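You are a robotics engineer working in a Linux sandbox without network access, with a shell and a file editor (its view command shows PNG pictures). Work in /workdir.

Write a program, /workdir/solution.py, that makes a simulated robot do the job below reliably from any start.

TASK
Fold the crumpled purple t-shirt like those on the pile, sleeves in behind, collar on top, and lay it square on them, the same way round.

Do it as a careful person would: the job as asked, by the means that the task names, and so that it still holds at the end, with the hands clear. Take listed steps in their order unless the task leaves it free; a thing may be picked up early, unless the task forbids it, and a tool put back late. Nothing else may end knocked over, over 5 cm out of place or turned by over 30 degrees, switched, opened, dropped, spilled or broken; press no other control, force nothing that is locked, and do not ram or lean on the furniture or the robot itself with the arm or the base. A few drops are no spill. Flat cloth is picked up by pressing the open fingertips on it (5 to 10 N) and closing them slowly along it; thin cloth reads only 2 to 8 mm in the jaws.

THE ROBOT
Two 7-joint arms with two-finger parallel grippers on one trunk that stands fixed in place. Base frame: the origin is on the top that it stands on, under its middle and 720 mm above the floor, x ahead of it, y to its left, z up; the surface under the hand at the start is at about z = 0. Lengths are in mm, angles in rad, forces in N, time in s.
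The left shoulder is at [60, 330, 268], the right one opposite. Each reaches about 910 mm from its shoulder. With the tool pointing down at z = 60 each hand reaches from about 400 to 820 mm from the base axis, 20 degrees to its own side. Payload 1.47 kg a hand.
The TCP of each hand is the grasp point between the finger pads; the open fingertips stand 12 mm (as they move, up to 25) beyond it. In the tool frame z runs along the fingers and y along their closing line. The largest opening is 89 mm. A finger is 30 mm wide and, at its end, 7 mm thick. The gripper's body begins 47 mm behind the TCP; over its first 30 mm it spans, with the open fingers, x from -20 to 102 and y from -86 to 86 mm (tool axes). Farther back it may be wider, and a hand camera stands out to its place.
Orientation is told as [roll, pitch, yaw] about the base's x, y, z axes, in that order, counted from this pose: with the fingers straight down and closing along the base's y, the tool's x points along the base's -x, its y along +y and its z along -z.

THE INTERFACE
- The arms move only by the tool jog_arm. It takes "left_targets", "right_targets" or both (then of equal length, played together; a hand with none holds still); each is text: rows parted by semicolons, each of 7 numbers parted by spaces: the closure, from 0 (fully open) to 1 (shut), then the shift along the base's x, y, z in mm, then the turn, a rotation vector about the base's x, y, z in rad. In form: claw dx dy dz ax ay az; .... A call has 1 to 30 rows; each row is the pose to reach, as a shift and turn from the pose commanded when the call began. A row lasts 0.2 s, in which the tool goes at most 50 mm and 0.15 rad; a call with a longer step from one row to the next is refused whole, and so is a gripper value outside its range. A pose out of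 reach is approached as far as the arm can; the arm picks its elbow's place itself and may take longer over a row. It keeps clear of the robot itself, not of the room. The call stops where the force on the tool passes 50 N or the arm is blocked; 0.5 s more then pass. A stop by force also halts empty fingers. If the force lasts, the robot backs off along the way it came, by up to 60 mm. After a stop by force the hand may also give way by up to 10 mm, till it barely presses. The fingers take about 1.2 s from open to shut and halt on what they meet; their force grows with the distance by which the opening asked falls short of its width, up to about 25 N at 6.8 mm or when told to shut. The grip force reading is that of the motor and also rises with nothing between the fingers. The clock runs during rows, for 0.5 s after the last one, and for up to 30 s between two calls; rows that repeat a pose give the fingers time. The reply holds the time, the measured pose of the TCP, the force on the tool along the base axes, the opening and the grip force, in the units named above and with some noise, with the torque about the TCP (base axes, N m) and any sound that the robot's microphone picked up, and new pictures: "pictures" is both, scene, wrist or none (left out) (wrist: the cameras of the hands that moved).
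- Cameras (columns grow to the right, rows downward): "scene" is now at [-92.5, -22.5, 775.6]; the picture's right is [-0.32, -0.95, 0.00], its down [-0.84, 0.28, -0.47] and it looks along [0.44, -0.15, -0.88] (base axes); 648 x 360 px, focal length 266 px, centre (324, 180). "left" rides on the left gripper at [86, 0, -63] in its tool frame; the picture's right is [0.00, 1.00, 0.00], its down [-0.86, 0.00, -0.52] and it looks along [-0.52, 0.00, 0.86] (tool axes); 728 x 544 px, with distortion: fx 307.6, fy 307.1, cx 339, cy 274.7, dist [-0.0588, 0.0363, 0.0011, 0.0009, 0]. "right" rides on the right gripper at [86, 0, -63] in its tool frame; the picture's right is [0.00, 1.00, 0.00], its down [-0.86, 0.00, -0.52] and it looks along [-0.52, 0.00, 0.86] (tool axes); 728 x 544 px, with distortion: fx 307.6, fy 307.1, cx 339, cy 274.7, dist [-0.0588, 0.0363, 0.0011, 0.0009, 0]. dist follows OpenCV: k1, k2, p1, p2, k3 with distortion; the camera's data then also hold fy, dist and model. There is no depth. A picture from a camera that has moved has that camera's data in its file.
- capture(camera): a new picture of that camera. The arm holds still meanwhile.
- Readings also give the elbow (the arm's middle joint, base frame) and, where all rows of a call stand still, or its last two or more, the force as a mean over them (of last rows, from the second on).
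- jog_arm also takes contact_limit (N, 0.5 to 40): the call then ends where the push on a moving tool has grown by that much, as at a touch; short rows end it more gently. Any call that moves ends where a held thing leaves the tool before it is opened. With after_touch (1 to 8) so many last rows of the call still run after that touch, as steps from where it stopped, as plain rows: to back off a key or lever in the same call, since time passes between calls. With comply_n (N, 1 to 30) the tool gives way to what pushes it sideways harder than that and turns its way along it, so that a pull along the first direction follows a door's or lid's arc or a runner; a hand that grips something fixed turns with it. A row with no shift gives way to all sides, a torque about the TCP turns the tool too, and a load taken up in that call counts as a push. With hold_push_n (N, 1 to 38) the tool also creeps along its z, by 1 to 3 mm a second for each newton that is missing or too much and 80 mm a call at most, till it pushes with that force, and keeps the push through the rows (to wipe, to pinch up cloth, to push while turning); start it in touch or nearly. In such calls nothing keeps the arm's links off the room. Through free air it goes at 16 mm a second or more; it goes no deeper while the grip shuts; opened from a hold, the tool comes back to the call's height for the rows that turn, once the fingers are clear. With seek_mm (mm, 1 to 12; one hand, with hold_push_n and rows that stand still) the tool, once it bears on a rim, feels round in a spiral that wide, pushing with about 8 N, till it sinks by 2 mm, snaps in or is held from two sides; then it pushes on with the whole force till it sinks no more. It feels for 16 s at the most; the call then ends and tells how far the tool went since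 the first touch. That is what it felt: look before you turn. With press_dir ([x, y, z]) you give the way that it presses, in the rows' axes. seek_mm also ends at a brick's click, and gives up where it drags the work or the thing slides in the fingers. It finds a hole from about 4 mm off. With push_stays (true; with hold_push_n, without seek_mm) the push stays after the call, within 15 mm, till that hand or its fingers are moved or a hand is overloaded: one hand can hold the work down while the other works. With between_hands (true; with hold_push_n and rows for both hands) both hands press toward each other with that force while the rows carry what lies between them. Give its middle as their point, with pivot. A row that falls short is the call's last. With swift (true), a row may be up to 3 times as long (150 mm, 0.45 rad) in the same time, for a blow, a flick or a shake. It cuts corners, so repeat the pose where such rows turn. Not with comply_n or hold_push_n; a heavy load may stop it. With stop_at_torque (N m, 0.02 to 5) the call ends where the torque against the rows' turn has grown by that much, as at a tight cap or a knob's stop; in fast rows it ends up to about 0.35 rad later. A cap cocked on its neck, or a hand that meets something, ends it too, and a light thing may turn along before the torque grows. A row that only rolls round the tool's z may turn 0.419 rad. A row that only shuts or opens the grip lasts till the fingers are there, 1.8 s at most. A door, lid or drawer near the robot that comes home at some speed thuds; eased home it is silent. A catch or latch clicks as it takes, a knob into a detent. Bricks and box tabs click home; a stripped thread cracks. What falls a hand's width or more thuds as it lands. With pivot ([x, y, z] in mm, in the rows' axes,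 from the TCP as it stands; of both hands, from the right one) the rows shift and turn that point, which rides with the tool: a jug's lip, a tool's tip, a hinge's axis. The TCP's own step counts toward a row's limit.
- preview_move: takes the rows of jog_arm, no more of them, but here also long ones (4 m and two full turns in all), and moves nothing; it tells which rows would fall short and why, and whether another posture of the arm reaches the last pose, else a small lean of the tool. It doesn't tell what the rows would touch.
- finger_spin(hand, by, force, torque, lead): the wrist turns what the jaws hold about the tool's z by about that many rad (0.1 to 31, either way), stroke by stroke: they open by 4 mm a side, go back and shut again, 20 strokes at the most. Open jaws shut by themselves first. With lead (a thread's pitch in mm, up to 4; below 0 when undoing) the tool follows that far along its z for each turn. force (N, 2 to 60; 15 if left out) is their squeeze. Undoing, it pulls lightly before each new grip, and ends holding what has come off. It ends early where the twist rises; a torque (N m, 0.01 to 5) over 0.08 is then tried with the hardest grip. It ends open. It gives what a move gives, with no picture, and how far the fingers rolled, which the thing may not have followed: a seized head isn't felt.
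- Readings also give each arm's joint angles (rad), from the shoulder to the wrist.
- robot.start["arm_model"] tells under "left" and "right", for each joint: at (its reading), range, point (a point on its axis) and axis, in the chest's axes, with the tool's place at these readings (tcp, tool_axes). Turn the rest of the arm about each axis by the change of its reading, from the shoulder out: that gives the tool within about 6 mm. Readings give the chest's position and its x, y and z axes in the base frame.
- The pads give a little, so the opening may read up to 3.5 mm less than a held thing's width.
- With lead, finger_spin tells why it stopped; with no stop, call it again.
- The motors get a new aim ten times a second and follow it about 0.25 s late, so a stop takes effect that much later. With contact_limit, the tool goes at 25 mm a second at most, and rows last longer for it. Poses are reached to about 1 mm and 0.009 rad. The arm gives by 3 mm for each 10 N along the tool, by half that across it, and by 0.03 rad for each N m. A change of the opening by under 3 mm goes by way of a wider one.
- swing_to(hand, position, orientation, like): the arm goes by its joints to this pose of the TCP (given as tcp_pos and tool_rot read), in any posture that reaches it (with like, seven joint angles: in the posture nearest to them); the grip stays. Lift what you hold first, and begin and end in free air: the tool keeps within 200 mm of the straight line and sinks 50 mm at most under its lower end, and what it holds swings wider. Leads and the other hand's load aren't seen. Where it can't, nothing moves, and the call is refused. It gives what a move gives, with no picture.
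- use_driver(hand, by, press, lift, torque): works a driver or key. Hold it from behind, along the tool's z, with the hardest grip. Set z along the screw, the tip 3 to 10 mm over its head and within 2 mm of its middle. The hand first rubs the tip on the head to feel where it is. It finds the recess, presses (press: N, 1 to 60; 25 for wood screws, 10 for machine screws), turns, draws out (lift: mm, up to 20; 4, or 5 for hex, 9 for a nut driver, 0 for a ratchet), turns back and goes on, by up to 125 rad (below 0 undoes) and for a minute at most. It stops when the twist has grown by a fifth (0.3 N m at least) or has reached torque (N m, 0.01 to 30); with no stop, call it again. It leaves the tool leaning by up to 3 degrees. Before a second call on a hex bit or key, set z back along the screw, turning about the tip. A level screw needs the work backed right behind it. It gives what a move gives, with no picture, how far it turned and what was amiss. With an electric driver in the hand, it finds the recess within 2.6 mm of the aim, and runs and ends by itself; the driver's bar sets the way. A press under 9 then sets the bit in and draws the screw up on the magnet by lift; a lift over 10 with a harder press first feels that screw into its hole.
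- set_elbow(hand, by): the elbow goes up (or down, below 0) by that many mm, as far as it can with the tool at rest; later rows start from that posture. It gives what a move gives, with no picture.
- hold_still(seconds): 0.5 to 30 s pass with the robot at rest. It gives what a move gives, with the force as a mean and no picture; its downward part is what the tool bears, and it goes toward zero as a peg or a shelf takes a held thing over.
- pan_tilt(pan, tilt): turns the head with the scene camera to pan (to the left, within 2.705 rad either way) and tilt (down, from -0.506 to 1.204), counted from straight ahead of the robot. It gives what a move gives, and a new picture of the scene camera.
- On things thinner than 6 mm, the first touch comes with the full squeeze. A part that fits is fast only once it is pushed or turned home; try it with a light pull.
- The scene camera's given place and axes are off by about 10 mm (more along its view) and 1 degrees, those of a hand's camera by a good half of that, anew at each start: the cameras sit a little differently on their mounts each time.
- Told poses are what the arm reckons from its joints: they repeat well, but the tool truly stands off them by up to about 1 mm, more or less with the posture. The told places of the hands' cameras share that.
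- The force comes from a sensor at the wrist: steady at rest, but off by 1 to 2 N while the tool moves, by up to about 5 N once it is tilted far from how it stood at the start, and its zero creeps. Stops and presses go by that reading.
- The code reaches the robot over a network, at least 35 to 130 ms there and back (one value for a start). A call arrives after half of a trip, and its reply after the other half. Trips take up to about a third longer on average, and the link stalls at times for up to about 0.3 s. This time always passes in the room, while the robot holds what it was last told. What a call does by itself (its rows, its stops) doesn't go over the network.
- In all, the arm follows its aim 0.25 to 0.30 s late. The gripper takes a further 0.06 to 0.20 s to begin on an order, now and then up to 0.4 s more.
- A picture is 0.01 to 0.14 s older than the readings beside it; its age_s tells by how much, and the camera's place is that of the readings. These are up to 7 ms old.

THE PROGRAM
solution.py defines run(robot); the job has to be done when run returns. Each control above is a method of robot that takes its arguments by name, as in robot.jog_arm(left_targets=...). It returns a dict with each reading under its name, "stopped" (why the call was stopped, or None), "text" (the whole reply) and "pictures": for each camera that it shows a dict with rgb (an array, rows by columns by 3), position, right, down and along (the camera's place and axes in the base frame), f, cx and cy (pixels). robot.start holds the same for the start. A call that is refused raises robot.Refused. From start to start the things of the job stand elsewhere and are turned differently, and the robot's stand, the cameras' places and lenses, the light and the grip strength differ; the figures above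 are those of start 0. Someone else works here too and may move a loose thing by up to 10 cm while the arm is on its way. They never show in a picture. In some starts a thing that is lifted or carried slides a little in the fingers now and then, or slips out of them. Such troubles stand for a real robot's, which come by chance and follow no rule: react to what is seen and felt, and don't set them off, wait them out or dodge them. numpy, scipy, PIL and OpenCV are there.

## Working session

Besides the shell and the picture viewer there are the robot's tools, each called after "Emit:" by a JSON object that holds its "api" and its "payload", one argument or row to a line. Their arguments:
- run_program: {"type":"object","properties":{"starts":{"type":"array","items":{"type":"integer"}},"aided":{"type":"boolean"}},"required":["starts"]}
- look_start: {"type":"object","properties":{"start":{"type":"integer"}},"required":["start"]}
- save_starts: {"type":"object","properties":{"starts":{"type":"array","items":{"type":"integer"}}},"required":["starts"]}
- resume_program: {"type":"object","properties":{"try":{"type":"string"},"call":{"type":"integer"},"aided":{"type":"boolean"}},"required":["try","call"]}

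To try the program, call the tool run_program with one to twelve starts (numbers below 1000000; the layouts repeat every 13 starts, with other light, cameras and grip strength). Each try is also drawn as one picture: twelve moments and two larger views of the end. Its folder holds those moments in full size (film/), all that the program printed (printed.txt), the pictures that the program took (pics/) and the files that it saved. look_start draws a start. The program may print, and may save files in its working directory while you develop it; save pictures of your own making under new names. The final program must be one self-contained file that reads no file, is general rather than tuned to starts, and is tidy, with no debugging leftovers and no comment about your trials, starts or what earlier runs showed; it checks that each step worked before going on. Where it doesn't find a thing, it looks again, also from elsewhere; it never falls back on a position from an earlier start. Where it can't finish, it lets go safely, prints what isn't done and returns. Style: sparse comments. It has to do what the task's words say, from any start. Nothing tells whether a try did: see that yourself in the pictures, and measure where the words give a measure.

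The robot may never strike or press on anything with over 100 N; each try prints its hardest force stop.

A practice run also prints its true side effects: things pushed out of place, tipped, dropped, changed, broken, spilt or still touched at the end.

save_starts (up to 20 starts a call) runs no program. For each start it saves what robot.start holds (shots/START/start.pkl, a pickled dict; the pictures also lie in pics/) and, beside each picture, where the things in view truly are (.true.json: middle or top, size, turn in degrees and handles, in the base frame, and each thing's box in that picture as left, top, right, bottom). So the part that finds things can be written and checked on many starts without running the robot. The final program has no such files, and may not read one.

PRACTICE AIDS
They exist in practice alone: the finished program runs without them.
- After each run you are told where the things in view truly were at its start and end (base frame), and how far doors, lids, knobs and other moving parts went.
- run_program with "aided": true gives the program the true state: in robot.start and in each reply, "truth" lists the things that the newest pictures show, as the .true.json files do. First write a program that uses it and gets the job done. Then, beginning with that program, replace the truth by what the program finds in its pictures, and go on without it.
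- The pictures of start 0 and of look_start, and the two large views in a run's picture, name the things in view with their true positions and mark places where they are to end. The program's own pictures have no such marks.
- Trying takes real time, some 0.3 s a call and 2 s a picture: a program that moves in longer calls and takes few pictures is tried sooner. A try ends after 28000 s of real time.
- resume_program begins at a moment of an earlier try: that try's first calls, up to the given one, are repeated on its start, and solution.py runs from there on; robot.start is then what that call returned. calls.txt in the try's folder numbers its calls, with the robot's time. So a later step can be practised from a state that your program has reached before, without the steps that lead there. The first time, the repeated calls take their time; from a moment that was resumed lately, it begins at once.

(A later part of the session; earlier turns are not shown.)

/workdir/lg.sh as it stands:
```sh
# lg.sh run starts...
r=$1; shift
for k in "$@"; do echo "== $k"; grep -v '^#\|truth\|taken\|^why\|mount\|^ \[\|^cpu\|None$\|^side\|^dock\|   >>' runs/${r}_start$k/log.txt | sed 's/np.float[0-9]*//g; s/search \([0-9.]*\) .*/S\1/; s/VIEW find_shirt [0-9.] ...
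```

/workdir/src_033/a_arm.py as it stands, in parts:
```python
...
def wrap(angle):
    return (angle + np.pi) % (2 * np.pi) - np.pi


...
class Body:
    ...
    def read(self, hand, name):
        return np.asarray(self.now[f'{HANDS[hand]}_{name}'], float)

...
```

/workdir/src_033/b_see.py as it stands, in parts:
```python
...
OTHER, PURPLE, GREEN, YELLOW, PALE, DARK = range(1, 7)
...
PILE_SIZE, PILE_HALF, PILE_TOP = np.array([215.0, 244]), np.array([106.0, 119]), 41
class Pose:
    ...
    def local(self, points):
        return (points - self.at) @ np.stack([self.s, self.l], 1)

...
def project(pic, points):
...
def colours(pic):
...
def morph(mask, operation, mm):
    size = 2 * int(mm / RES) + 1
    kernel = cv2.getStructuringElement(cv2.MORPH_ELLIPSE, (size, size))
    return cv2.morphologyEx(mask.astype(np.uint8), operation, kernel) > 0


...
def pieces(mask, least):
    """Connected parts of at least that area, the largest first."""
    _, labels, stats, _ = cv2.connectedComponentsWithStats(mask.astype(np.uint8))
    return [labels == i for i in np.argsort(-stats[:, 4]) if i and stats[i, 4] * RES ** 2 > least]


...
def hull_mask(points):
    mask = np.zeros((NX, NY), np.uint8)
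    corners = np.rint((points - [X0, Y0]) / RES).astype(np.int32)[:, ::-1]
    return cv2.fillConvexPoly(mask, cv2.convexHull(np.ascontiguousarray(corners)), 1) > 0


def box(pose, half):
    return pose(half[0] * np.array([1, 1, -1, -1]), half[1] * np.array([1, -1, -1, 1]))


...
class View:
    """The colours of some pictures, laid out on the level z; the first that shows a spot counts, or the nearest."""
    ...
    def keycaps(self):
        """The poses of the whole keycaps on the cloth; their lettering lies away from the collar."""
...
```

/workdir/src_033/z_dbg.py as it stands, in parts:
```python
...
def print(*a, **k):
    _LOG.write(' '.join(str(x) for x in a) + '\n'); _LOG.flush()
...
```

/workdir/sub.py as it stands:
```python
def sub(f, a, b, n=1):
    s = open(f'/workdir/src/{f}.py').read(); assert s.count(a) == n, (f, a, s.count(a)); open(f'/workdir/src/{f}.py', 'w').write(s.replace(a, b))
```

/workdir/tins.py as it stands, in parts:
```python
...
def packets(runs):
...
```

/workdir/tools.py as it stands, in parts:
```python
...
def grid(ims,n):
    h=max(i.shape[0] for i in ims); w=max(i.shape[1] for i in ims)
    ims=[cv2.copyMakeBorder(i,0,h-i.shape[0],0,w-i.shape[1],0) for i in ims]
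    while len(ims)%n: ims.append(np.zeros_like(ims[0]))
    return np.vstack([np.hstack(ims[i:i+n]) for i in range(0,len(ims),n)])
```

```bash
cd /workdir; for r in 033; do for d in runs/${r}_start*; do k=${d##*start}; echo "L$((k%13)) $r s$k $(grep -c '^VIEW' $d/log.txt) $(grep '^DID\|^a pinch\|^the shirt\|^Not\|^a move\|^a swing' $d/log.txt | sed 's/DID trail.*/t/; s/DID spread.*/s/; s/DID flatten.*/f/; s/DID fold_half.*/H/; s/DID fold_sides.*/S/; s/DID make_room.*/m/; s/a pinch.*/x/; s/the shirt does.*/!/; s/the shirt has.*/v/; s/Not.*/ FAIL/; s/the shirt.*/?/; s/a move.*/M/; s/a swing.*/W/' | tr -d '\n')"; done; done | sort -V; sh lg.sh 033 211 213 209 218
```

```text
L0 033 s208 9 tsftffsHS
L1 033 s209 31 tstsfHtstsfHS!ttsfttstsffftstsfHS
L2 033 s210 4 tsHS
L3 033 s211 11 mtstststsfM? FAIL
L4 033 s212 4 tsHS
L5 033 s213 36 tsftsfHS!ttsfHS!ttsfHS!ttsfHS!ttsfHS!ttstsfxHS
L7 033 s215 4 tsHS
L8 033 s216 5 tsfHS
L9 033 s217 4 tsHS
L10 033 s218 16 mtstsffftsftsfHS
L11 033 s219 4 tsHS
L12 033 s220 5 tsfHS
== 211
|V 53.5 1|MAKE_ROOM
V 95.7 1|S1.22|S0.93|TRAIL
V 138.7 1|S2.84|SPREAD
V 184.8 2|hem [592.  20.] -11|S10.06|S2.38|S3.46|S3.29|S1.27|TRAIL
V 233.8 1|half -179.05 -6.02 5.25 -1.38 -37.46 472.69 -38.53 472.69|face 0.01 [0. 0.] [0.]|S2.69|SPREAD
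V 277.8 1|S0.49|S0.53|TRAIL
V 319.1 1|S2.85|SPREAD
V 356.5 1|S0.60|S0.53|TRAIL
V 404.1 1|S3.03|SPREAD
V 445.6 1|hem [678.  38.] -2|S4.52|FLATTEN
V 495.2 2|S0.41|S0.50|a move was stopped: stopped in row 26 (left hand): the held thing left the tool; the commanded pose is now the measured one|inspect [ -98.25 -119.54] [ 97.41 115.09] [[0.33, 0.27, 0.17], [0.44, 0.36, 0.09], [0.12, 0.27, 0.09], [0.48, 0.26, 0.01]] [(0.48)]|the shirt was not found|Not done: the shirt is not folded|

== 213
|V 50.9 1|S0.24|S0.50|TRAIL
V 98.0 1|S1.06|SPREAD
V 141.1 1|shoulders [398.  54.] -66|S0.64|FLATTEN
V 189.7 3|half -462.74 14.93 9.39 -0.21 -59.56 229.70 -170.01 272.35|face 0.45 [-133.64  184.08] [0.04]|S0.06|S0.39|TRAIL
V 235.4 1|S0.37|SPREAD
V 282.4 1|half -278.57 44.01 1.70 0.84 -425.91 147.77 -428.59 148.68|face 0.46 [-177.31  101.08] [0.08]|shoulders [405. 456.] 129|S0.52|FLATTEN
V 327.1 1|half -432.86 1.41 1.04 0.02 -176.89 159.94 -209.57 202.73|face 0.81 [-173.88  167.89] [0.]|S0.50|FOLD_HALF
V 367.4 1|half -243.63 12.96 1.97 -0.03 -174.72 182.20 -222.24 236.52|FOLD_SIDES|inspect [-104.18 -126.39] [107.56 129.42] [[0.35, 0.09, 0.34], [0.16, 0.01, 0.08], [0.21, 0.23, 0.13], [0.0, 0.28, 0.13]] []|the shirt does not lie neatly on the pile|S0.41|S0.37|TRAIL
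V 471.8 1|face 0.01 [0. 0.] [0.65]|S0.11|S0.31|TRAIL
V 513.5 1|S0.61|SPREAD
V 565.4 1|shoulders [379.  20.] -65|S0.91|FLATTEN
V 620.7 3|half -463.97 16.85 15.97 -0.12 -96.16 170.63 -196.40 207.22|face 0.46 [-152.59  169.88] [0.]|S0.57|FOLD_HALF
V 660.1 1|half -250.84 8.35 3.60 -0.00 -161.65 179.98 -212.00 222.72|FOLD_SIDES|inspect [-111.41 -135.03] [107.35 132.95] [[0.52, 0.05, 0.25], [0.19, 0.05, 0.09], [0.62, 0.34, 0.26], [0.01, 0.37, 0.11]] []|the shirt does not lie neatly on the pile|S0.45|S0.33|TRAIL
V 760.4 1|face -0.00 [0. 0.] [0.71]|S0.14|S0.29|TRAIL
V 802.7 1|S0.51|SPREAD
V 845.5 1|half -292.46 46.47 2.85 -0.81 -149.05 420.83 -150.99 420.83|face 0.45 [-120.88  181.84] [0.12]|shoulders [356. 137.] -137|S0.92|FLATTEN
V 895.7 3|half -471.57 4.78 1.42 -0.06 -140.70 187.28 -181.18 193.68|face 0.61 [-165.91  172.14] [0.]|S0.60|FOLD_HALF
V 935.4 1|half -238.24 7.89 4.36 -0.04 -173.43 186.83 -228.10 223.32|FOLD_SIDES|inspect [-102.37 -121.55] [115.6  131.04] [[0.43, 0.03, 0.42], [0.24, 0.09, 0.08], [0.02, 0.03, 0.13], [0.39, 0.16, 0.05]] []|the shirt does not lie neatly on the pile|S0.38|S0.34|TRAIL
V 1029.7 1|face 0.10 [0. 0.] [0.67]|S0.23|S0.29|TRAIL
V 1069.9 1|half -242.62 -67.52 7.17 -0.20 -181.40 223.44 -230.32 245.43|face 0.08 [-45.87 190.94] [0.47]|S0.65|SPREAD
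V 1118.6 1|face 0.86 [-170.65  215.2 ] [0.08]|hem [101. 316.] 169|S0.28|FLATTEN
V 1168.6 3|half -479.39 1.13 2.21 -0.07 -165.27 185.27 -186.71 235.89|face 0.90 [-169.22  180.16] [0.]|S0.61|FOLD_HALF
V 1210.4 1|half -249.45 6.00 1.82 -0.07 -163.00 193.37 -213.36 237.64|FOLD_SIDES|inspect [-107.47 -124.93] [112.69 131.19] [[0.44, 0.04, 0.5], [0.0, 0.07, 0.2], [0.14, 0.11, 0.13], [0.25, 0.04, 0.13]] []|the shirt does not lie neatly on the pile|S0.40|S0.37|TRAIL
V 1309.9 1|face 0.08 [0. 0.] [0.67]|S0.10|S0.30|TRAIL
V 1352.3 1|S0.53|SPREAD
V 1399.8 1|half -288.43 44.12 0.21 -0.78 -153.81 415.14 -158.99 415.14|face 0.44 [-114.15  184.24] [0.12]|shoulders [343. 138.] -143|S0.94|FLATTEN
V 1445.7 2|half -391.81 -1.80 1.99 -0.11 -124.58 215.41 -164.58 235.41|face 0.68 [-159.41  176.36] [0.]|S0.46|FOLD_HALF
V 1490.1 1|half -244.06 6.30 2.52 0.09 -186.62 183.84 -222.15 210.35|FOLD_SIDES|inspect [-109.05 -123.52] [115.2  126.72] [[0.22, 0.14, 0.25], [0.07, 0.02, 0.13], [0.07, 0.22, 0.21], [0.37, 0.13, 0.06]] []|the shirt does not lie neatly on the pile|S0.39|S0.33|TRAIL
V 1583.8 1|half -196.41 17.97 8.36 -0.70 -130.87 136.74 -198.54 149.51|S0.22|S0.29|TRAIL
V 1624.5 1|S0.45|SPREAD
V 1670.6 1|S0.23|S1.41|TRAIL
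V 1711.6 1|S0.83|SPREAD
V 1758.0 1|half -245.56 51.10 3.13 -0.98 -95.22 433.39 -97.04 445.17|face 0.46 [-57.68 179.97] [0.24]|shoulders [478. 389.] 32|S1.10|FLATTEN
V 1812.5 3|half -479.55 -4.97 9.07 -0.06 -124.76 212.57 -193.64 245.84|face 0.67 [-151.22  182.17] [0.]|S1.08|a pinch caught too little cloth
V 1864.3 2|half -457.67 1.64 2.80 -0.06 -128.63 215.50 -198.86 255.20|face 0.84 [-152.04  187.49] [0.]|S1.28|FOLD_HALF
V 1902.6 1|half -245.95 6.42 2.17 0.05 -168.70 172.26 -213.25 228.03|FOLD_SIDES|inspect [-112.97 -124.47] [110.4  127.23] [[0.25, 0.1, 0.5], [0.26, 0.11, 0.13], [0.12, 0.1, 0.26], [0.14, 0.11, 0.0]] [(0.33)]|inspect [-113.69 -124.44] [111.52 125.66] [[0.17, 0.1, 0.5], [0.29, 0.33, 0.12], [0.12, 0.1, 0.26], [0.19, 0.11, 0.13]] [(0.30)]|

== 209
|V 50.0 1|S0.53|S0.14|TRAIL
V 87.3 1|face 0.00 [0. 0.] [0.04]|S1.00|SPREAD
V 129.7 1|S0.55|S0.21|TRAIL
V 169.3 1|S1.04|SPREAD
V 212.8 1|half -239.95 14.19 2.24 1.23 -445.90 107.88 -448.57 109.16|face 0.00 [0. 0.] [0.02]|shoulders [ 398. -323.] -54|S0.92|FLATTEN
V 258.5 2|half -427.14 -1.53 17.92 0.20 -194.99 76.12 -247.30 202.23|face 0.00 [0. 0.] [0.]|face 0.46 [-169.28  149.79] [0.]|S0.30|FOLD_HALF
V 289.9 1|half -261.17 0.56 9.16 -0.24 -139.95 209.30 -176.81 216.42|face 0.00 [0. 0.] [0.04]|face 0.23 [-153.5   176.06] [0.37]|shoulders [ 552. -140.] -5|S0.54|S0.14|TRAIL
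V 332.7 1|face 0.00 [0. 0.] [0.04]|S1.04|SPREAD
V 384.4 2|S0.58|S0.23|TRAIL
V 429.0 1|S0.88|SPREAD
V 470.7 1|half -271.26 37.18 4.62 0.72 -391.84 159.03 -391.84 169.09|face 0.43 [-177.63   93.88] [0.27]|shoulders [ 458. -243.] -29|S1.09|FLATTEN
V 514.6 2|half -410.56 7.73 9.46 0.27 -255.43 83.08 -262.01 187.56|face 0.00 [0. 0.] [0.]|face 0.44 [-171.51  158.78] [0.]|S0.15|FOLD_HALF
V 550.4 1|half -243.41 9.04 1.53 0.05 -173.18 159.94 -221.33 211.29|FOLD_SIDES|inspect [-106.47 -126.01] [114.27 132.21] [[0.49, 0.07, 0.39], [0.05, 0.05, 0.26], [0.19, 0.4, 0.19], [0.32, 0.05, 0.13]] [(1.05)]|the shirt does not lie neatly on the pile|S0.67|S0.36|TRAIL
V 629.5 1|S0.55|S0.17|TRAIL
V 665.3 1|S0.80|SPREAD
V 710.6 1|shoulders [ 419. -279.] -31|S1.11|FLATTEN
V 753.0 1|half -388.92 21.81 12.56 -0.22 -71.25 238.11 -159.04 247.12|face 0.45 [-107.93  178.37] [0.1]|S0.85|S0.12|TRAIL
V 789.6 1|S0.59|S0.11|TRAIL
V 824.5 1|S1.35|SPREAD
V 863.6 1|S0.61|S0.14|TRAIL
V 904.1 1|face 0.00 [0. 0.] [0.]|S1.31|SPREAD
V 945.0 1|shoulders [298. 113.] 69|S1.16|FLATTEN
V 988.4 2|half -436.02 15.78 1.20 0.37 -129.51 29.78 -282.78 147.32|face 0.44 [-183.36  135.06] [0.02]|shoulders [ 180. -170.] -171|S0.91|FLATTEN
V 1028.0 2|half -419.86 -2.39 3.00 -0.12 -138.22 183.86 -193.80 191.81|face 0.59 [-208.1   162.14] [0.02]|shoulders [ 184. -162.] -173|S0.93|FLATTEN
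V 1067.2 2|half -420.91 -3.11 15.49 -0.12 -138.15 162.08 -185.85 172.61|face 0.45 [-183.93  122.85] [0.12]|S0.59|S0.23|TRAIL
V 1102.6 1|S0.90|SPREAD
V 1148.2 1|S0.49|S0.18|TRAIL
V 1188.1 1|face 0.00 [0. 0.] [0.02]|S1.10|SPREAD
V 1231.3 1|shoulders [ 448. -236.] -30|S1.18|FLATTEN
V 1269.9 1|half -467.80 6.94 1.78 -0.03 -137.46 190.62 -197.04 251.52|face 0.45 [-147.6  175.2] [0.]|S1.12|FOLD_HALF
V 1306.3 1|half -245.58 7.79 1.00 0.04 -166.25 168.64 -227.86 231.29|FOLD_SIDES|inspect [-114.84 -125.23] [109.19 130.75] [[0.42, 0.23, 0.38], [0.35, 0.0, 0.0], [0.15, 0.0, 0.27], [0.08, 0.29, 0.07]] [(0.28)]|inspect [-114.84 -125.24] [111.19 130.75] [[0.42, 0.23, 0.34], [0.35, 0.0, -0.0], [0.15, 0.13, 0.2], [0.18, 0.29, 0.04]] [(0.30)]|

== 218
|V 55.2 1|MAKE_ROOM
V 102.4 1|S2.38|S0.96|TRAIL
V 144.5 1|face 0.00 [0. 0.] [0.]|S2.83|SPREAD
V 180.8 1|S0.44|S0.58|TRAIL
V 219.7 1|half -337.88 -52.74 4.58 -0.35 -91.69 224.55 -243.98 225.75|face 0.22 [-172.7  117.7] [0.22]|S2.62|SPREAD
V 261.3 1|face 0.10 [  0.   179.27] [0.]|shoulders [255. -30.] -161|S2.94|FLATTEN
V 306.5 2|half -257.31 7.06 4.55 -0.74 -133.30 338.47 -133.30 341.22|face 0.00 [0. 0.] [0.]|face 0.45 [-24.98 191.36] [0.02]|shoulders [141. -24.] -168|S3.16|FLATTEN
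V 352.8 2|half -260.97 8.51 7.40 -0.83 -117.36 321.09 -119.82 346.43|face 0.00 [0. 0.] [0.]|face 0.45 [-71.92 170.4 ] [0.22]|shoulders [65. 15.] -163|S3.81|FLATTEN
V 399.1 2|half -260.41 11.00 8.97 -0.86 -108.46 319.60 -110.40 348.13|face 0.00 [0. 0.] [0.]|face 0.46 [-72.35 171.55] [0.24]|S16.06|S0.53|S0.79|TRAIL
V 440.7 1|S2.52|SPREAD
V 483.6 1|hem [615.  -0.] -2|S4.51|FLATTEN
V 527.3 2|S1.15|S0.64|TRAIL
V 572.7 1|face 0.00 [0. 0.] [0.]|S2.62|SPREAD
V 616.0 1|shoulders [244. 193.] 133|S2.31|FLATTEN
V 662.9 2|half -261.92 -3.32 59.05 -0.01 -168.09 158.84 -216.19 230.01|face 0.42 [-169.84  156.2 ] [0.]|S2.94|FOLD_HALF
V 693.1 1|half -238.93 3.41 1.21 0.00 -186.30 177.90 -230.32 212.28|FOLD_SIDES|inspect [-107.5  -120.52] [116.64 129.56] [[0.36, 0.25, 0.1], [0.0, 0.2, 0.06], [0.07, 0.1, 0.1], [0.44, 0.01, 0.13]] [(0.27)]|inspect [-112.8  -125.67] [112.22 126.25] [[0.2, 0.23, 0.14], [0.25, 0.04, 0.09], [0.17, 0.0, 0.23], [0.22, 0.12, 0.25]] [(0.15)]|
```

View /workdir/runs/033_start211/film.png

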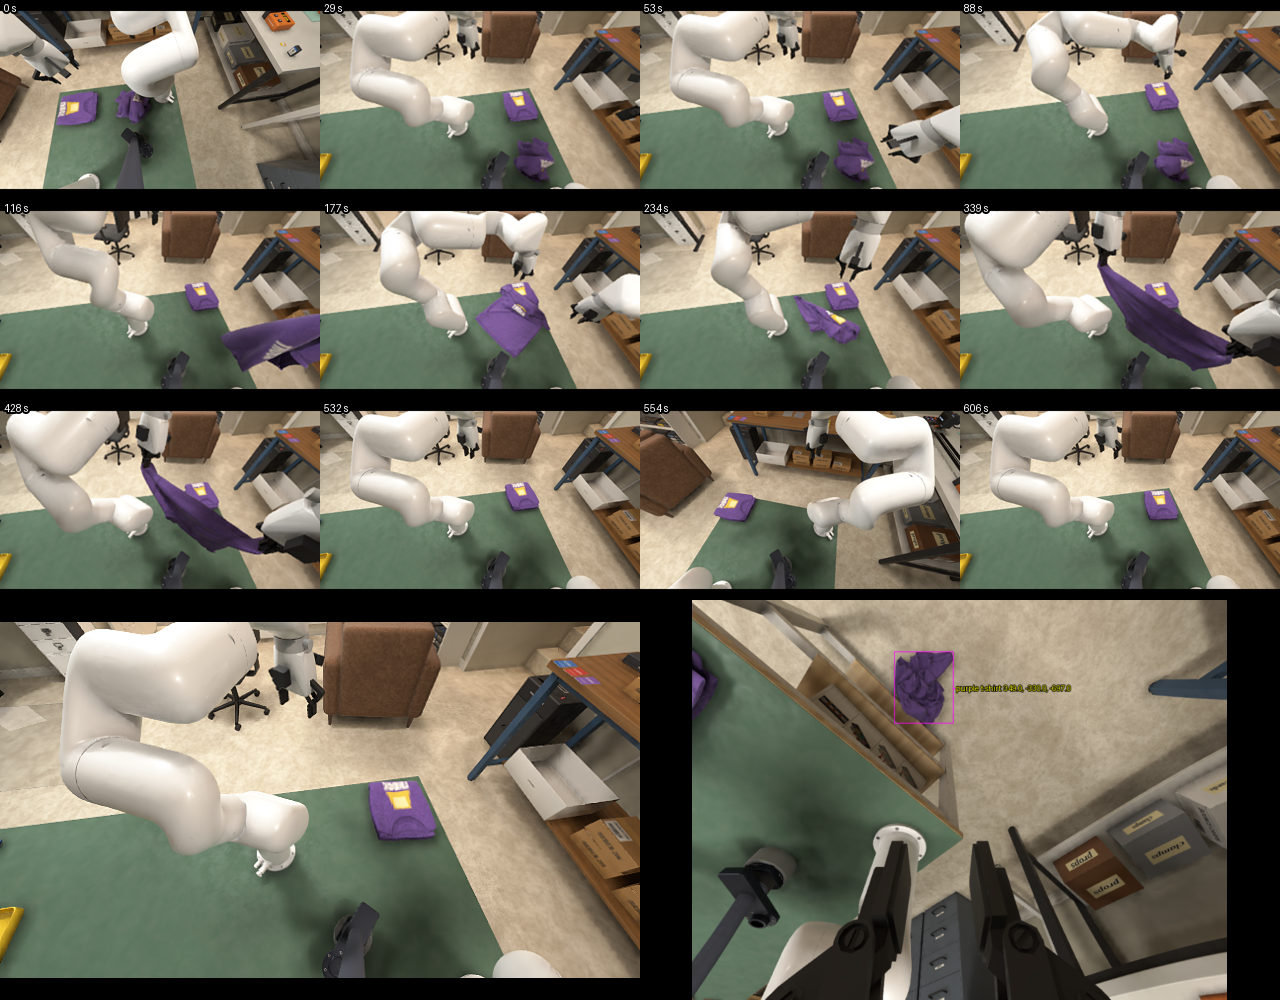

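```bash
cd /workdir && grep -n -B14 -A6 'held thing left' runs/033_start211/log.txt | cut -c1-260 | head -50; ls runs/033_start213/pics | sed -n 1,400p | tr '\n' ' ' | cut -c1-1500; grep -n -B6 '^inspect' runs/033_start213/log.txt | grep 'capture' | cut -c1-60; cat tins.py tools.py | head -80
```

```text
359-VIEW find_shirt 483.6 495.2 2
360-find_shoulders None
361-find_hem None
362-search 0.41 ground 0.05 [303. 339.] 82 [5.68 0.   0.  ]
363-search 0.50 ground 0.05 [321. 349.] 88 [   5.68    0.   -110.  ]
364-#216 swing_to real 2 t=497.7 L [403.5, 225.2, 194.7] g31.6 F[-0.2, 0.1, 0.0] q3=0.01 q7=-0.31 R [279.8, -233.1, 337.2] g31.2 F[0.2, -0.4, -0.8] q3=0.03 q7=-1.62 
365-#217 swing_to real 2 t=499.5 L [403.9, 225.4, 194.8] g31.6 F[0.1, 0.0, 0.1] q3=0.01 q7=-0.32 R [329.6, -320.1, 431.3] g31.2 F[0.3, -0.2, -0.4] q3=0.00 q7=-0.93 
366-#218 swing_to real 2 t=501.1 L [403.9, 225.3, 194.8] g31.6 F[-0.1, 0.3, 0.1] q3=0.01 q7=-0.32 R [340.0, -430.1, 526.4] g31.2 F[-0.1, 0.0, -0.4] q3=-0.01 q7=-0.34 
367-   >> taken
368-   truth {'own_corners': [[505.0, 276.0, 38.0], [582.0, -24.0, 15.0], [244.0, -162.0, 24.0], [144.0, 178.0, 24.0]], 'neck': [119.0, -7.0, 2.0], 'lies_open': 0.82, 'top_z': 59.0, 'corners': [[147.0, 221.0, 10.0], [244.0, -162.0, 24.0], [587.0, -26.0, 16.0],
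369-   truth pile [515.0, 103.0, 31.0] 138.0
370-   truth pile [509.0, 99.0, 10.0] 137.0
371-#220 jog_arm real 4 t=503.0 L [403.2, 225.9, 29.8] g44.4 F[0.1, 0.3, -0.3] q3=0.02 q7=-0.30 R [340.1, -429.9, 525.3] g31.2 F[0.0, 0.2, -0.4] q3=-0.01 q7=-0.34 
372-#221 jog_arm real 61 t=510.1 L [404.5, 224.7, 26.8] g1.2 F[0.0, -1.2, 5.6] q3=0.02 q7=-0.31 R [340.1, -429.9, 525.3] g31.2 F[0.1, 0.3, -0.4] q3=-0.01 q7=-0.34 
373:#222 jog_arm real 53 t=515.9 L [223.5, -185.2, 614.7] g0.0 F[0.3, -0.2, -1.3] q3=0.53 q7=-0.34 R [340.1, -430.1, 525.2] g31.2 F[0.2, 0.1, -0.2] q3=-0.01 q7=-0.34 stopped in row 26 (left hand): the held thing left the tool; the commanded pose is now the mea
374:a move was stopped: stopped in row 26 (left hand): the held thing left the tool; the commanded pose is now the measured one
375-#223 jog_arm real 18 t=517.3 L [225.2, -184.5, 615.7] g30.8 F[0.2, 0.4, 0.0] q3=0.53 q7=-0.34 R [340.2, -429.8, 525.3] g31.2 F[0.1, 0.1, -0.2] q3=-0.01 q7=-0.34 
376-#224 jog_arm real 5 t=518.6 L [224.5, -180.7, 672.2] g30.8 F[0.4, -0.2, 0.2] q3=0.50 q7=-0.37 R [340.2, -429.8, 525.3] g31.2 F[0.1, 0.0, -0.2] q3=-0.01 q7=-0.34 
377-#225 swing_to real 2 t=520.7 L [300.6, -55.0, 553.6] g30.8 F[-0.1, 0.2, 0.1] q3=0.05 q7=-1.36 R [340.2, -429.8, 525.3] g31.2 F[0.1, 0.3, -0.2] q3=-0.01 q7=-0.34 
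378-#226 swing_to real 2 t=522.6 L [328.2, 67.9, 430.8] g30.8 F[-0.1, 0.1, 0.1] q3=-0.00 q7=-2.28 R [340.2, -429.8, 525.3] g31.2 F[-0.1, 0.0, -0.4] q3=-0.01 q7=-0.34 
379-#227 swing_to real 1 t=524.2 L [327.7, 67.6, 430.7] g30.8 F[-0.2, 0.2, -0.2] q3=-0.00 q7=-2.29 R [340.2, -430.3, 355.6] g31.2 F[0.0, 0.0, -0.3] q3=-0.02 q7=-0.33 
380-   >> taken
000_left.json 000_left.png 000_right.json 000_right.png 000_scene.json 000_scene.png 005_scene.json 005_scene.png 006_scene.json 006_scene.png 008_left.json 008_left.png 009_right.json 009_right.png 013_left.json 013_left.png 015_left.json 015_left.png 022_right.json 022_right.png 025_right.json 025_right.png 028_right.json 028_right.png 032_right.json 032_right.png 039_left.json 039_left.png 056_left.json 056_left.png 061_left.json 061_left.png 079_left.json 079_left.png 085_left.json 085_left.png 100_left.json 100_left.png 102_left.json 102_left.png 105_left.json 105_left.png 110_left.json 110_left.png 123_left.json 123_left.png 129_left.json 129_left.png 145_left.json 145_left.png 152_left.json 152_left.png 165_left.json 165_left.png 170_left.json 170_left.png 183_left.json 183_left.png 187_right.json 187_right.png 189_right.json 189_right.png 194_left.json 194_left.png 207_right.json 207_right.png 210_right.json 210_right.png 214_right.json 214_right.png 228_left.json 228_left.png 232_left.json 232_left.png 246_left.json 246_left.png 251_left.json 251_left.png 266_left.json 266_left.png 271_left.json 271_left.png 285_left.json 285_left.png 287_left.json 287_left.png 290_left.json 290_left.png 294_left.json 294_left.png 306_left.json 306_left.png 310_right.json 310_right.png 315_left.json 315_left.png 327_right.json 327_right.png 331_right.json 331_right.png 334_right.json 334_right.png 348_left.json 348_left.png 351_left.json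 351_left.png 364_left.json 364_left.png 369_le
import sys,re,glob,json,pickle
from tools import *
exec(''.join(open(f'src/{n}.py').read() for n in ('a_arm','b_see')))
def packets(runs):
  for d in sorted(d for r in runs for d in glob.glob(f'runs/{r}_start*')):
    T=open(d+'/log.txt').read(); m=re.search(r'mount_errors \[\[(.*?)\]\n \[(.*?)\]\]',T)
    err=np.array([[float(x) for x in g.split()] for g in m.groups()])/[57,57,57,1,1,1]
    pics=sorted(glob.glob(d+'/pics/*.png')); nums=[int(p.split('/')[-1][:3]) for p in pics if 'scene' not in p]; caps=[x for x in nums if nums.count(x)==1]
    got=[]; cnt=0
    LL=T.split('\n')
    for il,l in enumerate(LL):
        if l.startswith('VIEW'): vf=[[p for p in pics if int(p.split('/')[-1][:3])==n][-1] for n in got[-int(l.split()[-1]):]]; vp=pile
        if '>> taken' in l and not any(x.startswith(('SNAP two wag','SNAP pull')) for x in LL[il+1:il+5]): got.append(caps.pop(0))
        m=re.match(r'   truth pile (\[.*\]) (.*)',l)
        if m and eval(m.group(1))[2]>20: pile=Pose(eval(m.group(1))[:2],np.radians(float(m.group(2))+90))
        if 'own_corners' in l: tr=eval(l.strip()[6:])
        if l.startswith('DID fold_sides'): cnt=2
        if l.startswith('inspect') and cnt:
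            cnt-=1
            fs=[[p for p in pics if int(p.split('/')[-1][:3])==n][-1] for n in got[-2:]]
            yield d[5:].replace('_start','s')+f' {got[-1]}',[remounted(load(f),err[int('right' in f)]) for f in fs],pile,tr,cnt,[remounted(load(f),err[int('right' in f)]) for f in vf],vp
if __name__=='__main__':
  _p=print
  for name,pics,pile,tr,cnt,vpics,vp in packets(sys.argv[1:]):
    if cnt==0: continue
    v=View(pics,PILE_TOP+14,mosaic=True); v.cloth,pose=find_packet(v,pile)
    print=lambda *a:0
    hv=View(vpics,6).single_out(vp,np.ones((NX,NY),bool)); h=find_half(hv); hs=None
    if h:
        P,fold,top=h; s_,l_=P.local(GRID[hv.cloth]).T; hs=np.round([fold,top,*[l_[np.abs(s_-k*110)<4].max() for k in SIDES],100*wrap(P.angle-hv.keycaps()[0].angle),edge_line(hv,P.reversed(),140)[2]]).astype(int)
    u=untidiness(v,pile); C=pile.local(np.array(tr['corners'])[:,:2])
    _p(name.ljust(12),'u %.2f'%u,[(*pile.local(k.at).round().astype(int).tolist(),round(float(wrap(k.angle-pile.angle)),2)) for k in v.keycaps()],'true',C.min(0).round(),C.max(0).round(),'N',pile.local(np.array(tr['neck'][:2])).round(),tr['top_z'],tr['lies_open'],hs)
import numpy as np, cv2, pickle, json
def project(cam,P):
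    P=np.asarray(P,float); d=P-np.asarray(cam['position'])
    x=d@np.asarray(cam['right']); y=d@np.asarray(cam['down']); z=d@np.asarray(cam['along'])
    zz=np.maximum(z,1e-6); x=x/zz; y=y/zz
    ok=z>1
    if 'dist' in cam:
        k1,k2,p1,p2,k3=cam['dist']; r2=x*x+y*y; ok&=r2<3
        q=1+k1*r2+k2*r2*r2+k3*r2**3
        x,y=x*q+2*p1*x*y+p2*(r2+2*x*x), y*q+p1*(r2+2*y*y)+2*p2*x*y
    u=cam['f']*x+cam['cx']; v=cam.get('fy',cam['f'])*y+cam['cy']
    return np.stack([np.where(ok,u,-1e4),np.where(ok,v,-1e4)],-1)
def top(cam,x0=-300,x1=900,y0=-700,y1=800,res=2.,z=0):
    xs=np.arange(x1,x0,-res); ys=np.arange(y1,y0,-res)
    X,Y=np.meshgrid(xs,ys,indexing='ij')
    uv=project(cam,np.stack([X,Y,X*0+z],-1)).astype(np.float32)
    return cv2.remap(cam['rgb'],uv[...,0],uv[...,1],cv2.INTER_LINEAR)
def load(png):
    c=json.load(open(png[:-4]+'.json')); c['rgb']=cv2.imread(png)[:,:,::-1].copy(); return c
def grid(ims,n):
    h=max(i.shape[0] for i in ims); w=max(i.shape[1] for i in ims)
    ims=[cv2.copyMakeBorder(i,0,h-i.shape[0],0,w-i.shape[1],0) for i in ims]
    while len(ims)%n: ims.append(np.zeros_like(ims[0]))
    return np.vstack([np.hstack(ims[i:i+n]) for i in range(0,len(ims),n)])
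```

```bash
cd /workdir && cat > /tmp/k.py <<'EOF'
import sys; sys.path.insert(0,'/workdir')
from tins import *
ims=[]
for name,pics,pile,tr,cnt,vpics,vp in packets(['033']):
    if cnt==0: continue
    v=View(pics,PILE_TOP+14,mosaic=True)
    ar=[int(p.sum()*4) for p in pieces(v.yellow,300)]
    ks=v.keycaps()
    print(name,ar,[(*pile.local(k.at).round().astype(int).tolist(),round(float(wrap(k.angle-pile.angle)),2)) for k in ks], int((v.white&hull_mask(box(pile,PILE_HALF))).sum()))
    if '213' in name and len(ims)<8 or '209' in name:
        p=pics[0]; uv=project(p,np.array([[*pile.at,55]],np.float32))[0].astype(int)
        pal=np.array([[0,0,0],[128,128,128],[160,60,120],[80,110,70],[0,220,255],[255,255,255],[40,40,40]],np.uint8)
        sl=np.s_[max(uv[1]-150,0):uv[1]+150,max(uv[0]-150,0):uv[0]+150]
        ims+=[p['rgb'][sl][:,:,::-1],pal[colours(p)][sl]]
        if '213' in name:
            k=project(p,np.array([[*pile(0,-20),55]],np.float32))[0].astype(int); print('   rgb',p['rgb'][k[1]-30:k[1]+31:10,k[0]].tolist())
cv2.imwrite('v/a.png',grid(ims,4))
EOF
python /tmp/k.py
```

```text
033s208 232 [4708] [(-2, -18, -0.05)] 891
033s209 298 [4568] [(-3, -7, -0.26)] 831
033s209 626 [4968] [(-6, -20, -0.07)] 838
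033s210 134 [4928] [(5, -16, -0.03)] 907
033s212 127 [4620] [(12, -22, 0.06)] 881
033s213 210 [4428] [] 966
   rgb [[236, 176, 55], [241, 199, 128], [231, 190, 121], [218, 176, 110], [225, 182, 117], [210, 155, 50], [130, 89, 95]]
033s213 331 [4032] [] 980
   rgb [[237, 178, 56], [232, 173, 57], [220, 166, 67], [213, 165, 83], [219, 173, 98], [206, 147, 43], [107, 70, 94]]
033s213 445 [4512] [] 952
033s213 560 [4224] [] 952
033s213 669 [4444] [] 956
033s213 839 [4424] [(-8, -17, -0.06)] 927
033s215 144 [4744] [(10, -19, 0.02)] 902
033s216 140 [4720] [(14, -12, 0.12)] 907
033s217 142 [4572] [(11, -21, 0.06)] 790
033s218 370 [4920] [(9, -17, -0.02)] 826
033s219 143 [4624] [(9, -17, -0.0)] 786
033s220 160 [4624] [(-4, -12, -0.02)] 823
```

View /workdir/v/a.png

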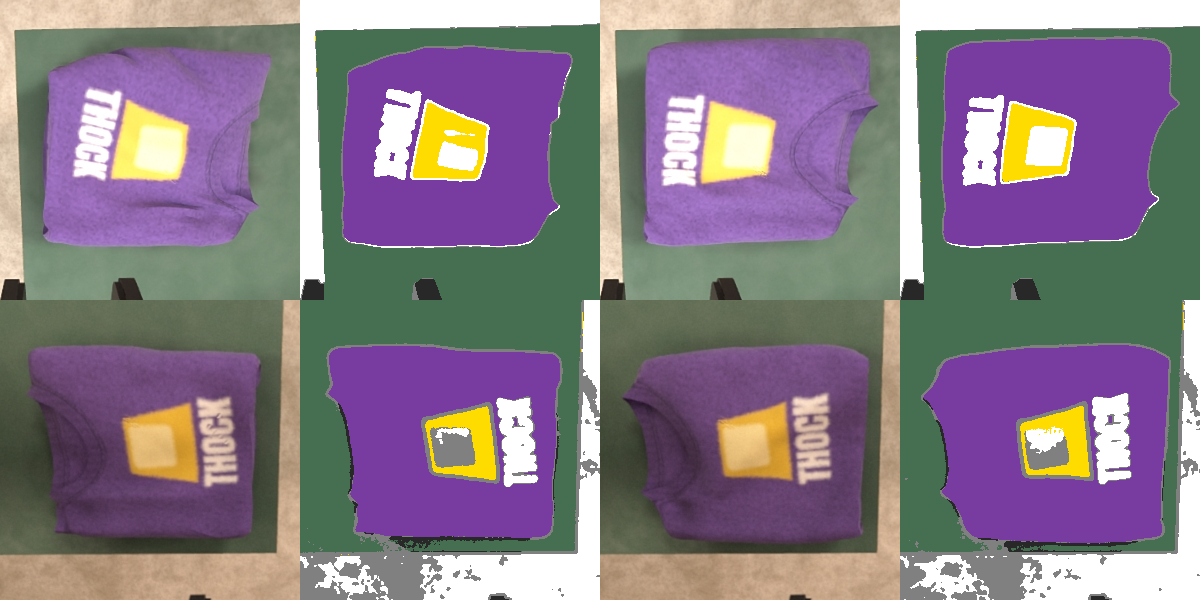

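```bash
cd /workdir && cat > /tmp/e.py <<'EOF'
from sub import sub
sub('b_see', """        printed = morph((self.kind == YELLOW) | (self.kind == PALE), cv2.MORPH_CLOSE, 8)
""", """        printed = morph((self.kind == YELLOW) | (self.kind == PALE), cv2.MORPH_CLOSE, 8)
        printed |= morph(morph(self.kind == YELLOW, cv2.MORPH_OPEN, 2), cv2.MORPH_CLOSE, 30) & (self.kind != GREEN)
""")
EOF
python /tmp/e.py; python /tmp/k.py | grep -v rgb; cat > /tmp/g.py <<'EOF'
import glob,re,numpy as np
G=[]
for d in sorted(glob.glob('/workdir/runs/0[2-3]*_start*')):
    try: L=open(d+'/log.txt').read().split('\n')
    except: continue
    J=[(i,l) for i,l in enumerate(L) if l.startswith('#') and 'jog_arm' in l]
    for n,(i,l) in enumerate(J[:-1]):
        if n==0: continue
        f=lambda l:[(eval(p),float(g)) for p,g in re.findall(r'[LR] (\[.*?\]) g([-\d.]+)',l)]
        a,b,c=f(J[n-1][1]),f(l),f(J[n+1][1])
        hs=[h for h in (0,1) if a[h][1]>30 and b[h][1]<15 and b[h][0][2]<80]
        for h in hs:
            slip=any('held thing' in x for _,x in J[n+1:n+4])
            G.append((b[h][1],c[h][1],len(hs),slip,d[14:],l[:5]))
G.sort()
for g in G[:40]: print(g)
print([g for g in G if g[3]])
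a=np.array([g[0] for g in G]); print(len(a),np.histogram(a,[0,.5,1.2,1.6,2,2.4,3,4,6,8,15])[0])
EOF
python /tmp/g.py
```

```text
033s208 232 [4708] [(-2, -18, -0.05)] 891
033s209 298 [4568] [(-3, -7, -0.26)] 831
033s209 626 [4968] [(-6, -20, -0.07)] 838
033s210 134 [4928] [(5, -16, -0.03)] 907
033s212 127 [4620] [(12, -22, 0.06)] 881
033s213 210 [4428] [(5, -20, 0.02)] 966
033s213 331 [4032] [(5, -14, 0.08)] 980
033s213 445 [4512] [(8, -18, 0.08)] 952
033s213 560 [4224] [(8, -12, 0.05)] 952
033s213 669 [4444] [(-3, -11, -0.09)] 956
033s213 839 [4424] [(-8, -17, -0.06)] 927
033s215 144 [4744] [(10, -19, 0.02)] 902
033s216 140 [4720] [(14, -12, 0.12)] 907
033s217 142 [4572] [(11, -21, 0.06)] 790
033s218 370 [4920] [(9, -17, -0.02)] 826
033s219 143 [4624] [(9, -17, -0.0)] 786
033s220 160 [4624] [(-4, -12, -0.02)] 823
(0.0, 0.0, 2, False, '021_start60', '#63 j')
(0.0, 0.0, 2, False, '021_start62', '#253 ')
(0.0, 0.0, 2, False, '021_start62', '#269 ')
(0.0, 0.0, 2, False, '032_start182', '#166 ')
(0.0, 0.0, 2, False, '032_start203', '#173 ')
(0.0, 30.4, 2, False, '032_start182', '#150 ')
(0.0, 30.7, 2, False, '026_start114', '#320 ')
(0.0, 30.7, 2, False, '026_start114', '#335 ')
(0.0, 30.7, 2, False, '026_start114', '#350 ')
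(0.0, 30.8, 1, False, '021_start60', '#150 ')
(0.0, 30.8, 1, False, '021_start60', '#160 ')
(0.0, 30.8, 1, False, '021_start60', '#170 ')
(0.0, 30.8, 1, False, '021_start60', '#180 ')
(0.0, 30.8, 1, False, '021_start60', '#190 ')
(0.0, 30.8, 1, False, '021_start60', '#200 ')
(0.0, 30.8, 1, False, '028_start109', '#114 ')
(0.0, 30.8, 1, False, '028_start109', '#144 ')
(0.0, 30.8, 1, False, '028_start113', '#208 ')
(0.0, 30.8, 1, False, '028_start153', '#154 ')
(0.0, 31.1, 1, False, '028_start113', '#155 ')
(0.0, 31.5, 1, False, '028_start109', '#262 ')
(0.0, 31.6, 2, False, '031_start185', '#77 j')
(0.6, 0.6, 2, False, '033_start213', '#722 ')
(1.1, 30.8, 1, False, '029_start153', '#134 ')
(1.2, 0.0, 1, True, '033_start211', '#221 ')
(1.2, 0.9, 1, False, '021_start55', '#110 ')
(1.3, 0.3, 1, True, '021_start62', '#188 ')
(1.5, 1.5, 1, False, '021_start55', '#296 ')
(1.5, 1.5, 1, False, '028_start133', '#109 ')
(1.5, 1.5, 1, False, '028_start153', '#99 j')
(1.5, 1.5, 1, False, '029_start140', '#282 ')
(1.5, 1.5, 2, False, '020_start34', '#211 ')
(1.6, 1.2, 1, False, '028_start112', '#117 ')
(1.6, 1.6, 1, False, '031_start181', '#33 j')
(1.6, 1.6, 2, False, '033_start218', '#128 ')
(1.7, 0.0, 1, True, '029_start106', '#93 j')
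(1.7, 1.7, 1, False, '020_start155', '#32 j')
(1.7, 1.7, 2, False, '029_start106', '#69 j')
(1.8, 1.8, 1, False, '021_start51', '#32 j')
(1.9, 1.6, 2, False, '021_start62', '#285 ')
[(1.2, 0.0, 1, True, '033_start211', '#221 '), (1.3, 0.3, 1, True, '021_start62', '#188 '), (1.7, 0.0, 1, True, '029_start106', '#93 j'), (2.0, 0.0, 1, True, '021_start55', '#127 '), (2.4, 0.3, 1, True, '029_start140', '#215 '), (3.9, 3.9, 2, True, '031_start179', '#94 j'), (5.6, 0.0, 2, True, '031_start179', '#94 j')]
1480 [ 22   2   8  11  18 125 541 580 164   9]
```

```bash
cd /workdir && cat pinches.py | head -40; python pinches.py v/a.png 033 209 flatten,fold_half,trail,spread; python -c "
import cv2;print(cv2.imread('/workdir/v/a.png').shape)"
```

```text
import sys,re,glob
from tools import *
# pinches.py out run starts kinds [R res]: view before each step of these kinds with the pinch spots, and the view after it
out,run=sys.argv[1],sys.argv[2]; ims=[]; kinds=sys.argv[4].split(','); R=int(sys.argv[5]) if len(sys.argv)>5 else 330; res=float(sys.argv[6]) if len(sys.argv)>6 else 1.4
exec(''.join(open(f'src/{n}.py').read() for n in ('a_arm','b_see')))
def rect(pic,c):
    u=np.arange(R,-R,-res); X,Y=np.meshgrid(c[0]+u,c[1]+u,indexing='ij')
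    im=cv2.remap(pic['rgb'],project(pic,np.dstack([X,Y,X*0+6]).astype(np.float32)),None,cv2.INTER_CUBIC)[:,:,::-1]
    return np.clip(im*1.3,0,255).astype(np.uint8)
for k in sys.argv[3].split(','):
    r=run
    if ':' in k: r,k=k.split(':')
    d=f'runs/{r}_start{k}'; T=open(d+'/log.txt').read(); m=re.search(r'mount_errors \[\[(.*?)\]\n \[(.*?)\]\]',T)
    err=np.array([[float(x) for x in g.split()] for g in m.groups()])/[57,57,57,1,1,1]
    pics=sorted(glob.glob(d+'/pics/*.png')); nums=[int(p.split('/')[-1][:3]) for p in pics if 'scene' not in p]; caps=[x for x in nums if nums.count(x)==1]
    cs=None; pend=None; got=[]
    LL=T.split('\n')
    for il,l in enumerate(LL):
        if '>> taken' in l and not any(x.startswith(('SNAP two wag','SNAP pull')) for x in LL[il+1:il+5]): got.append(caps.pop(0))
        m=re.search(r"own_corners': (\[\[.*?\]\]).*neck': (\[.*?\])",l)
        if m: cs=np.array(eval(m.group(1))+[eval(m.group(2))])
        if 'jog_arm' in l: js.append([(np.array(eval(a)),float(g)) for a,g in re.findall(r'[LR] (\[.*?\]) g(\S+)',l)]) if 'js' in globals() else 0
        if l.startswith('VIEW'):
            n=got[-int(l.split()[-1])]; f=[p for p in pics if int(p.split('/')[-1][:3])==n][-1]; pic=remounted(load(f),err[int('right' in f)])
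            c=cs[:4,:2].mean(0) if cs is not None else np.array([330,0.]); im=rect(pic,c); js=[]
            px=lambda p,c=c:(int((c[1]+R-p[1])/res),int((c[0]+R-p[0])/res))
            if cs is not None:
                for p,t in zip(cs,'HHSSN'): cv2.putText(im,t,(px(p)[0]-4,px(p)[1]+4),0,0.45,(255,255,255),1)
            cv2.putText(im,f's{k} {n}',(3,14),0,0.5,(0,255,255),1)
            if pend is not None:
                a=im.copy()
                for p,g in pend: cv2.circle(a,px(p),5,(255,255,0),1)
                if len(sys.argv)<=7: ims.append(a)
                pend=None
        if l.startswith('DID') and l.split()[1] in kinds:
            j=[i for i,x in enumerate(js) if any(g<12 and p[2]<45 and g>0.3 for p,g in x)]
            j=[i for i in j if all(g<12 for p,g in js[i])] or j
            for p,g in js[j[0]]:
                cv2.circle(im,px(p),4,(0,0,255),-1); cv2.putText(im,str(g),px(p+[8,-8,0]),0,0.5,(0,255,255),1)
            cv2.putText(im,l.split()[1],(3,32),0,0.5,(0,255,255),1); ims.append(im); pend=js[-2]
60
(7080, 1888, 3)
```

```bash
cd /workdir && tail -3 pinches.py; python pinches.py v/a.png 033 209,218 flatten,fold_half,trail,spread,fold_sides 330 2.6 x; python - <<'EOF'
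import cv2,numpy as np
from tools import grid
im=cv2.imread('/workdir/v/a.png'); n=254; print(im.shape)
t=[im[i:i+n,j:j+n] for i in range(0,im.shape[0],n) for j in range(0,im.shape[1],n)]
cv2.imwrite('/workdir/v/a.png',grid(t,8))
EOF
```

```text
                cv2.circle(im,px(p),4,(0,0,255),-1); cv2.putText(im,str(g),px(p+[8,-8,0]),0,0.5,(0,255,255),1)
            cv2.putText(im,l.split()[1],(3,32),0,0.5,(0,255,255),1); ims.append(im); pend=js[-2]
cv2.imwrite(out,grid(ims,int(1900*res/R/2))); print(len(ims))
47
(1778, 1778, 3)
```

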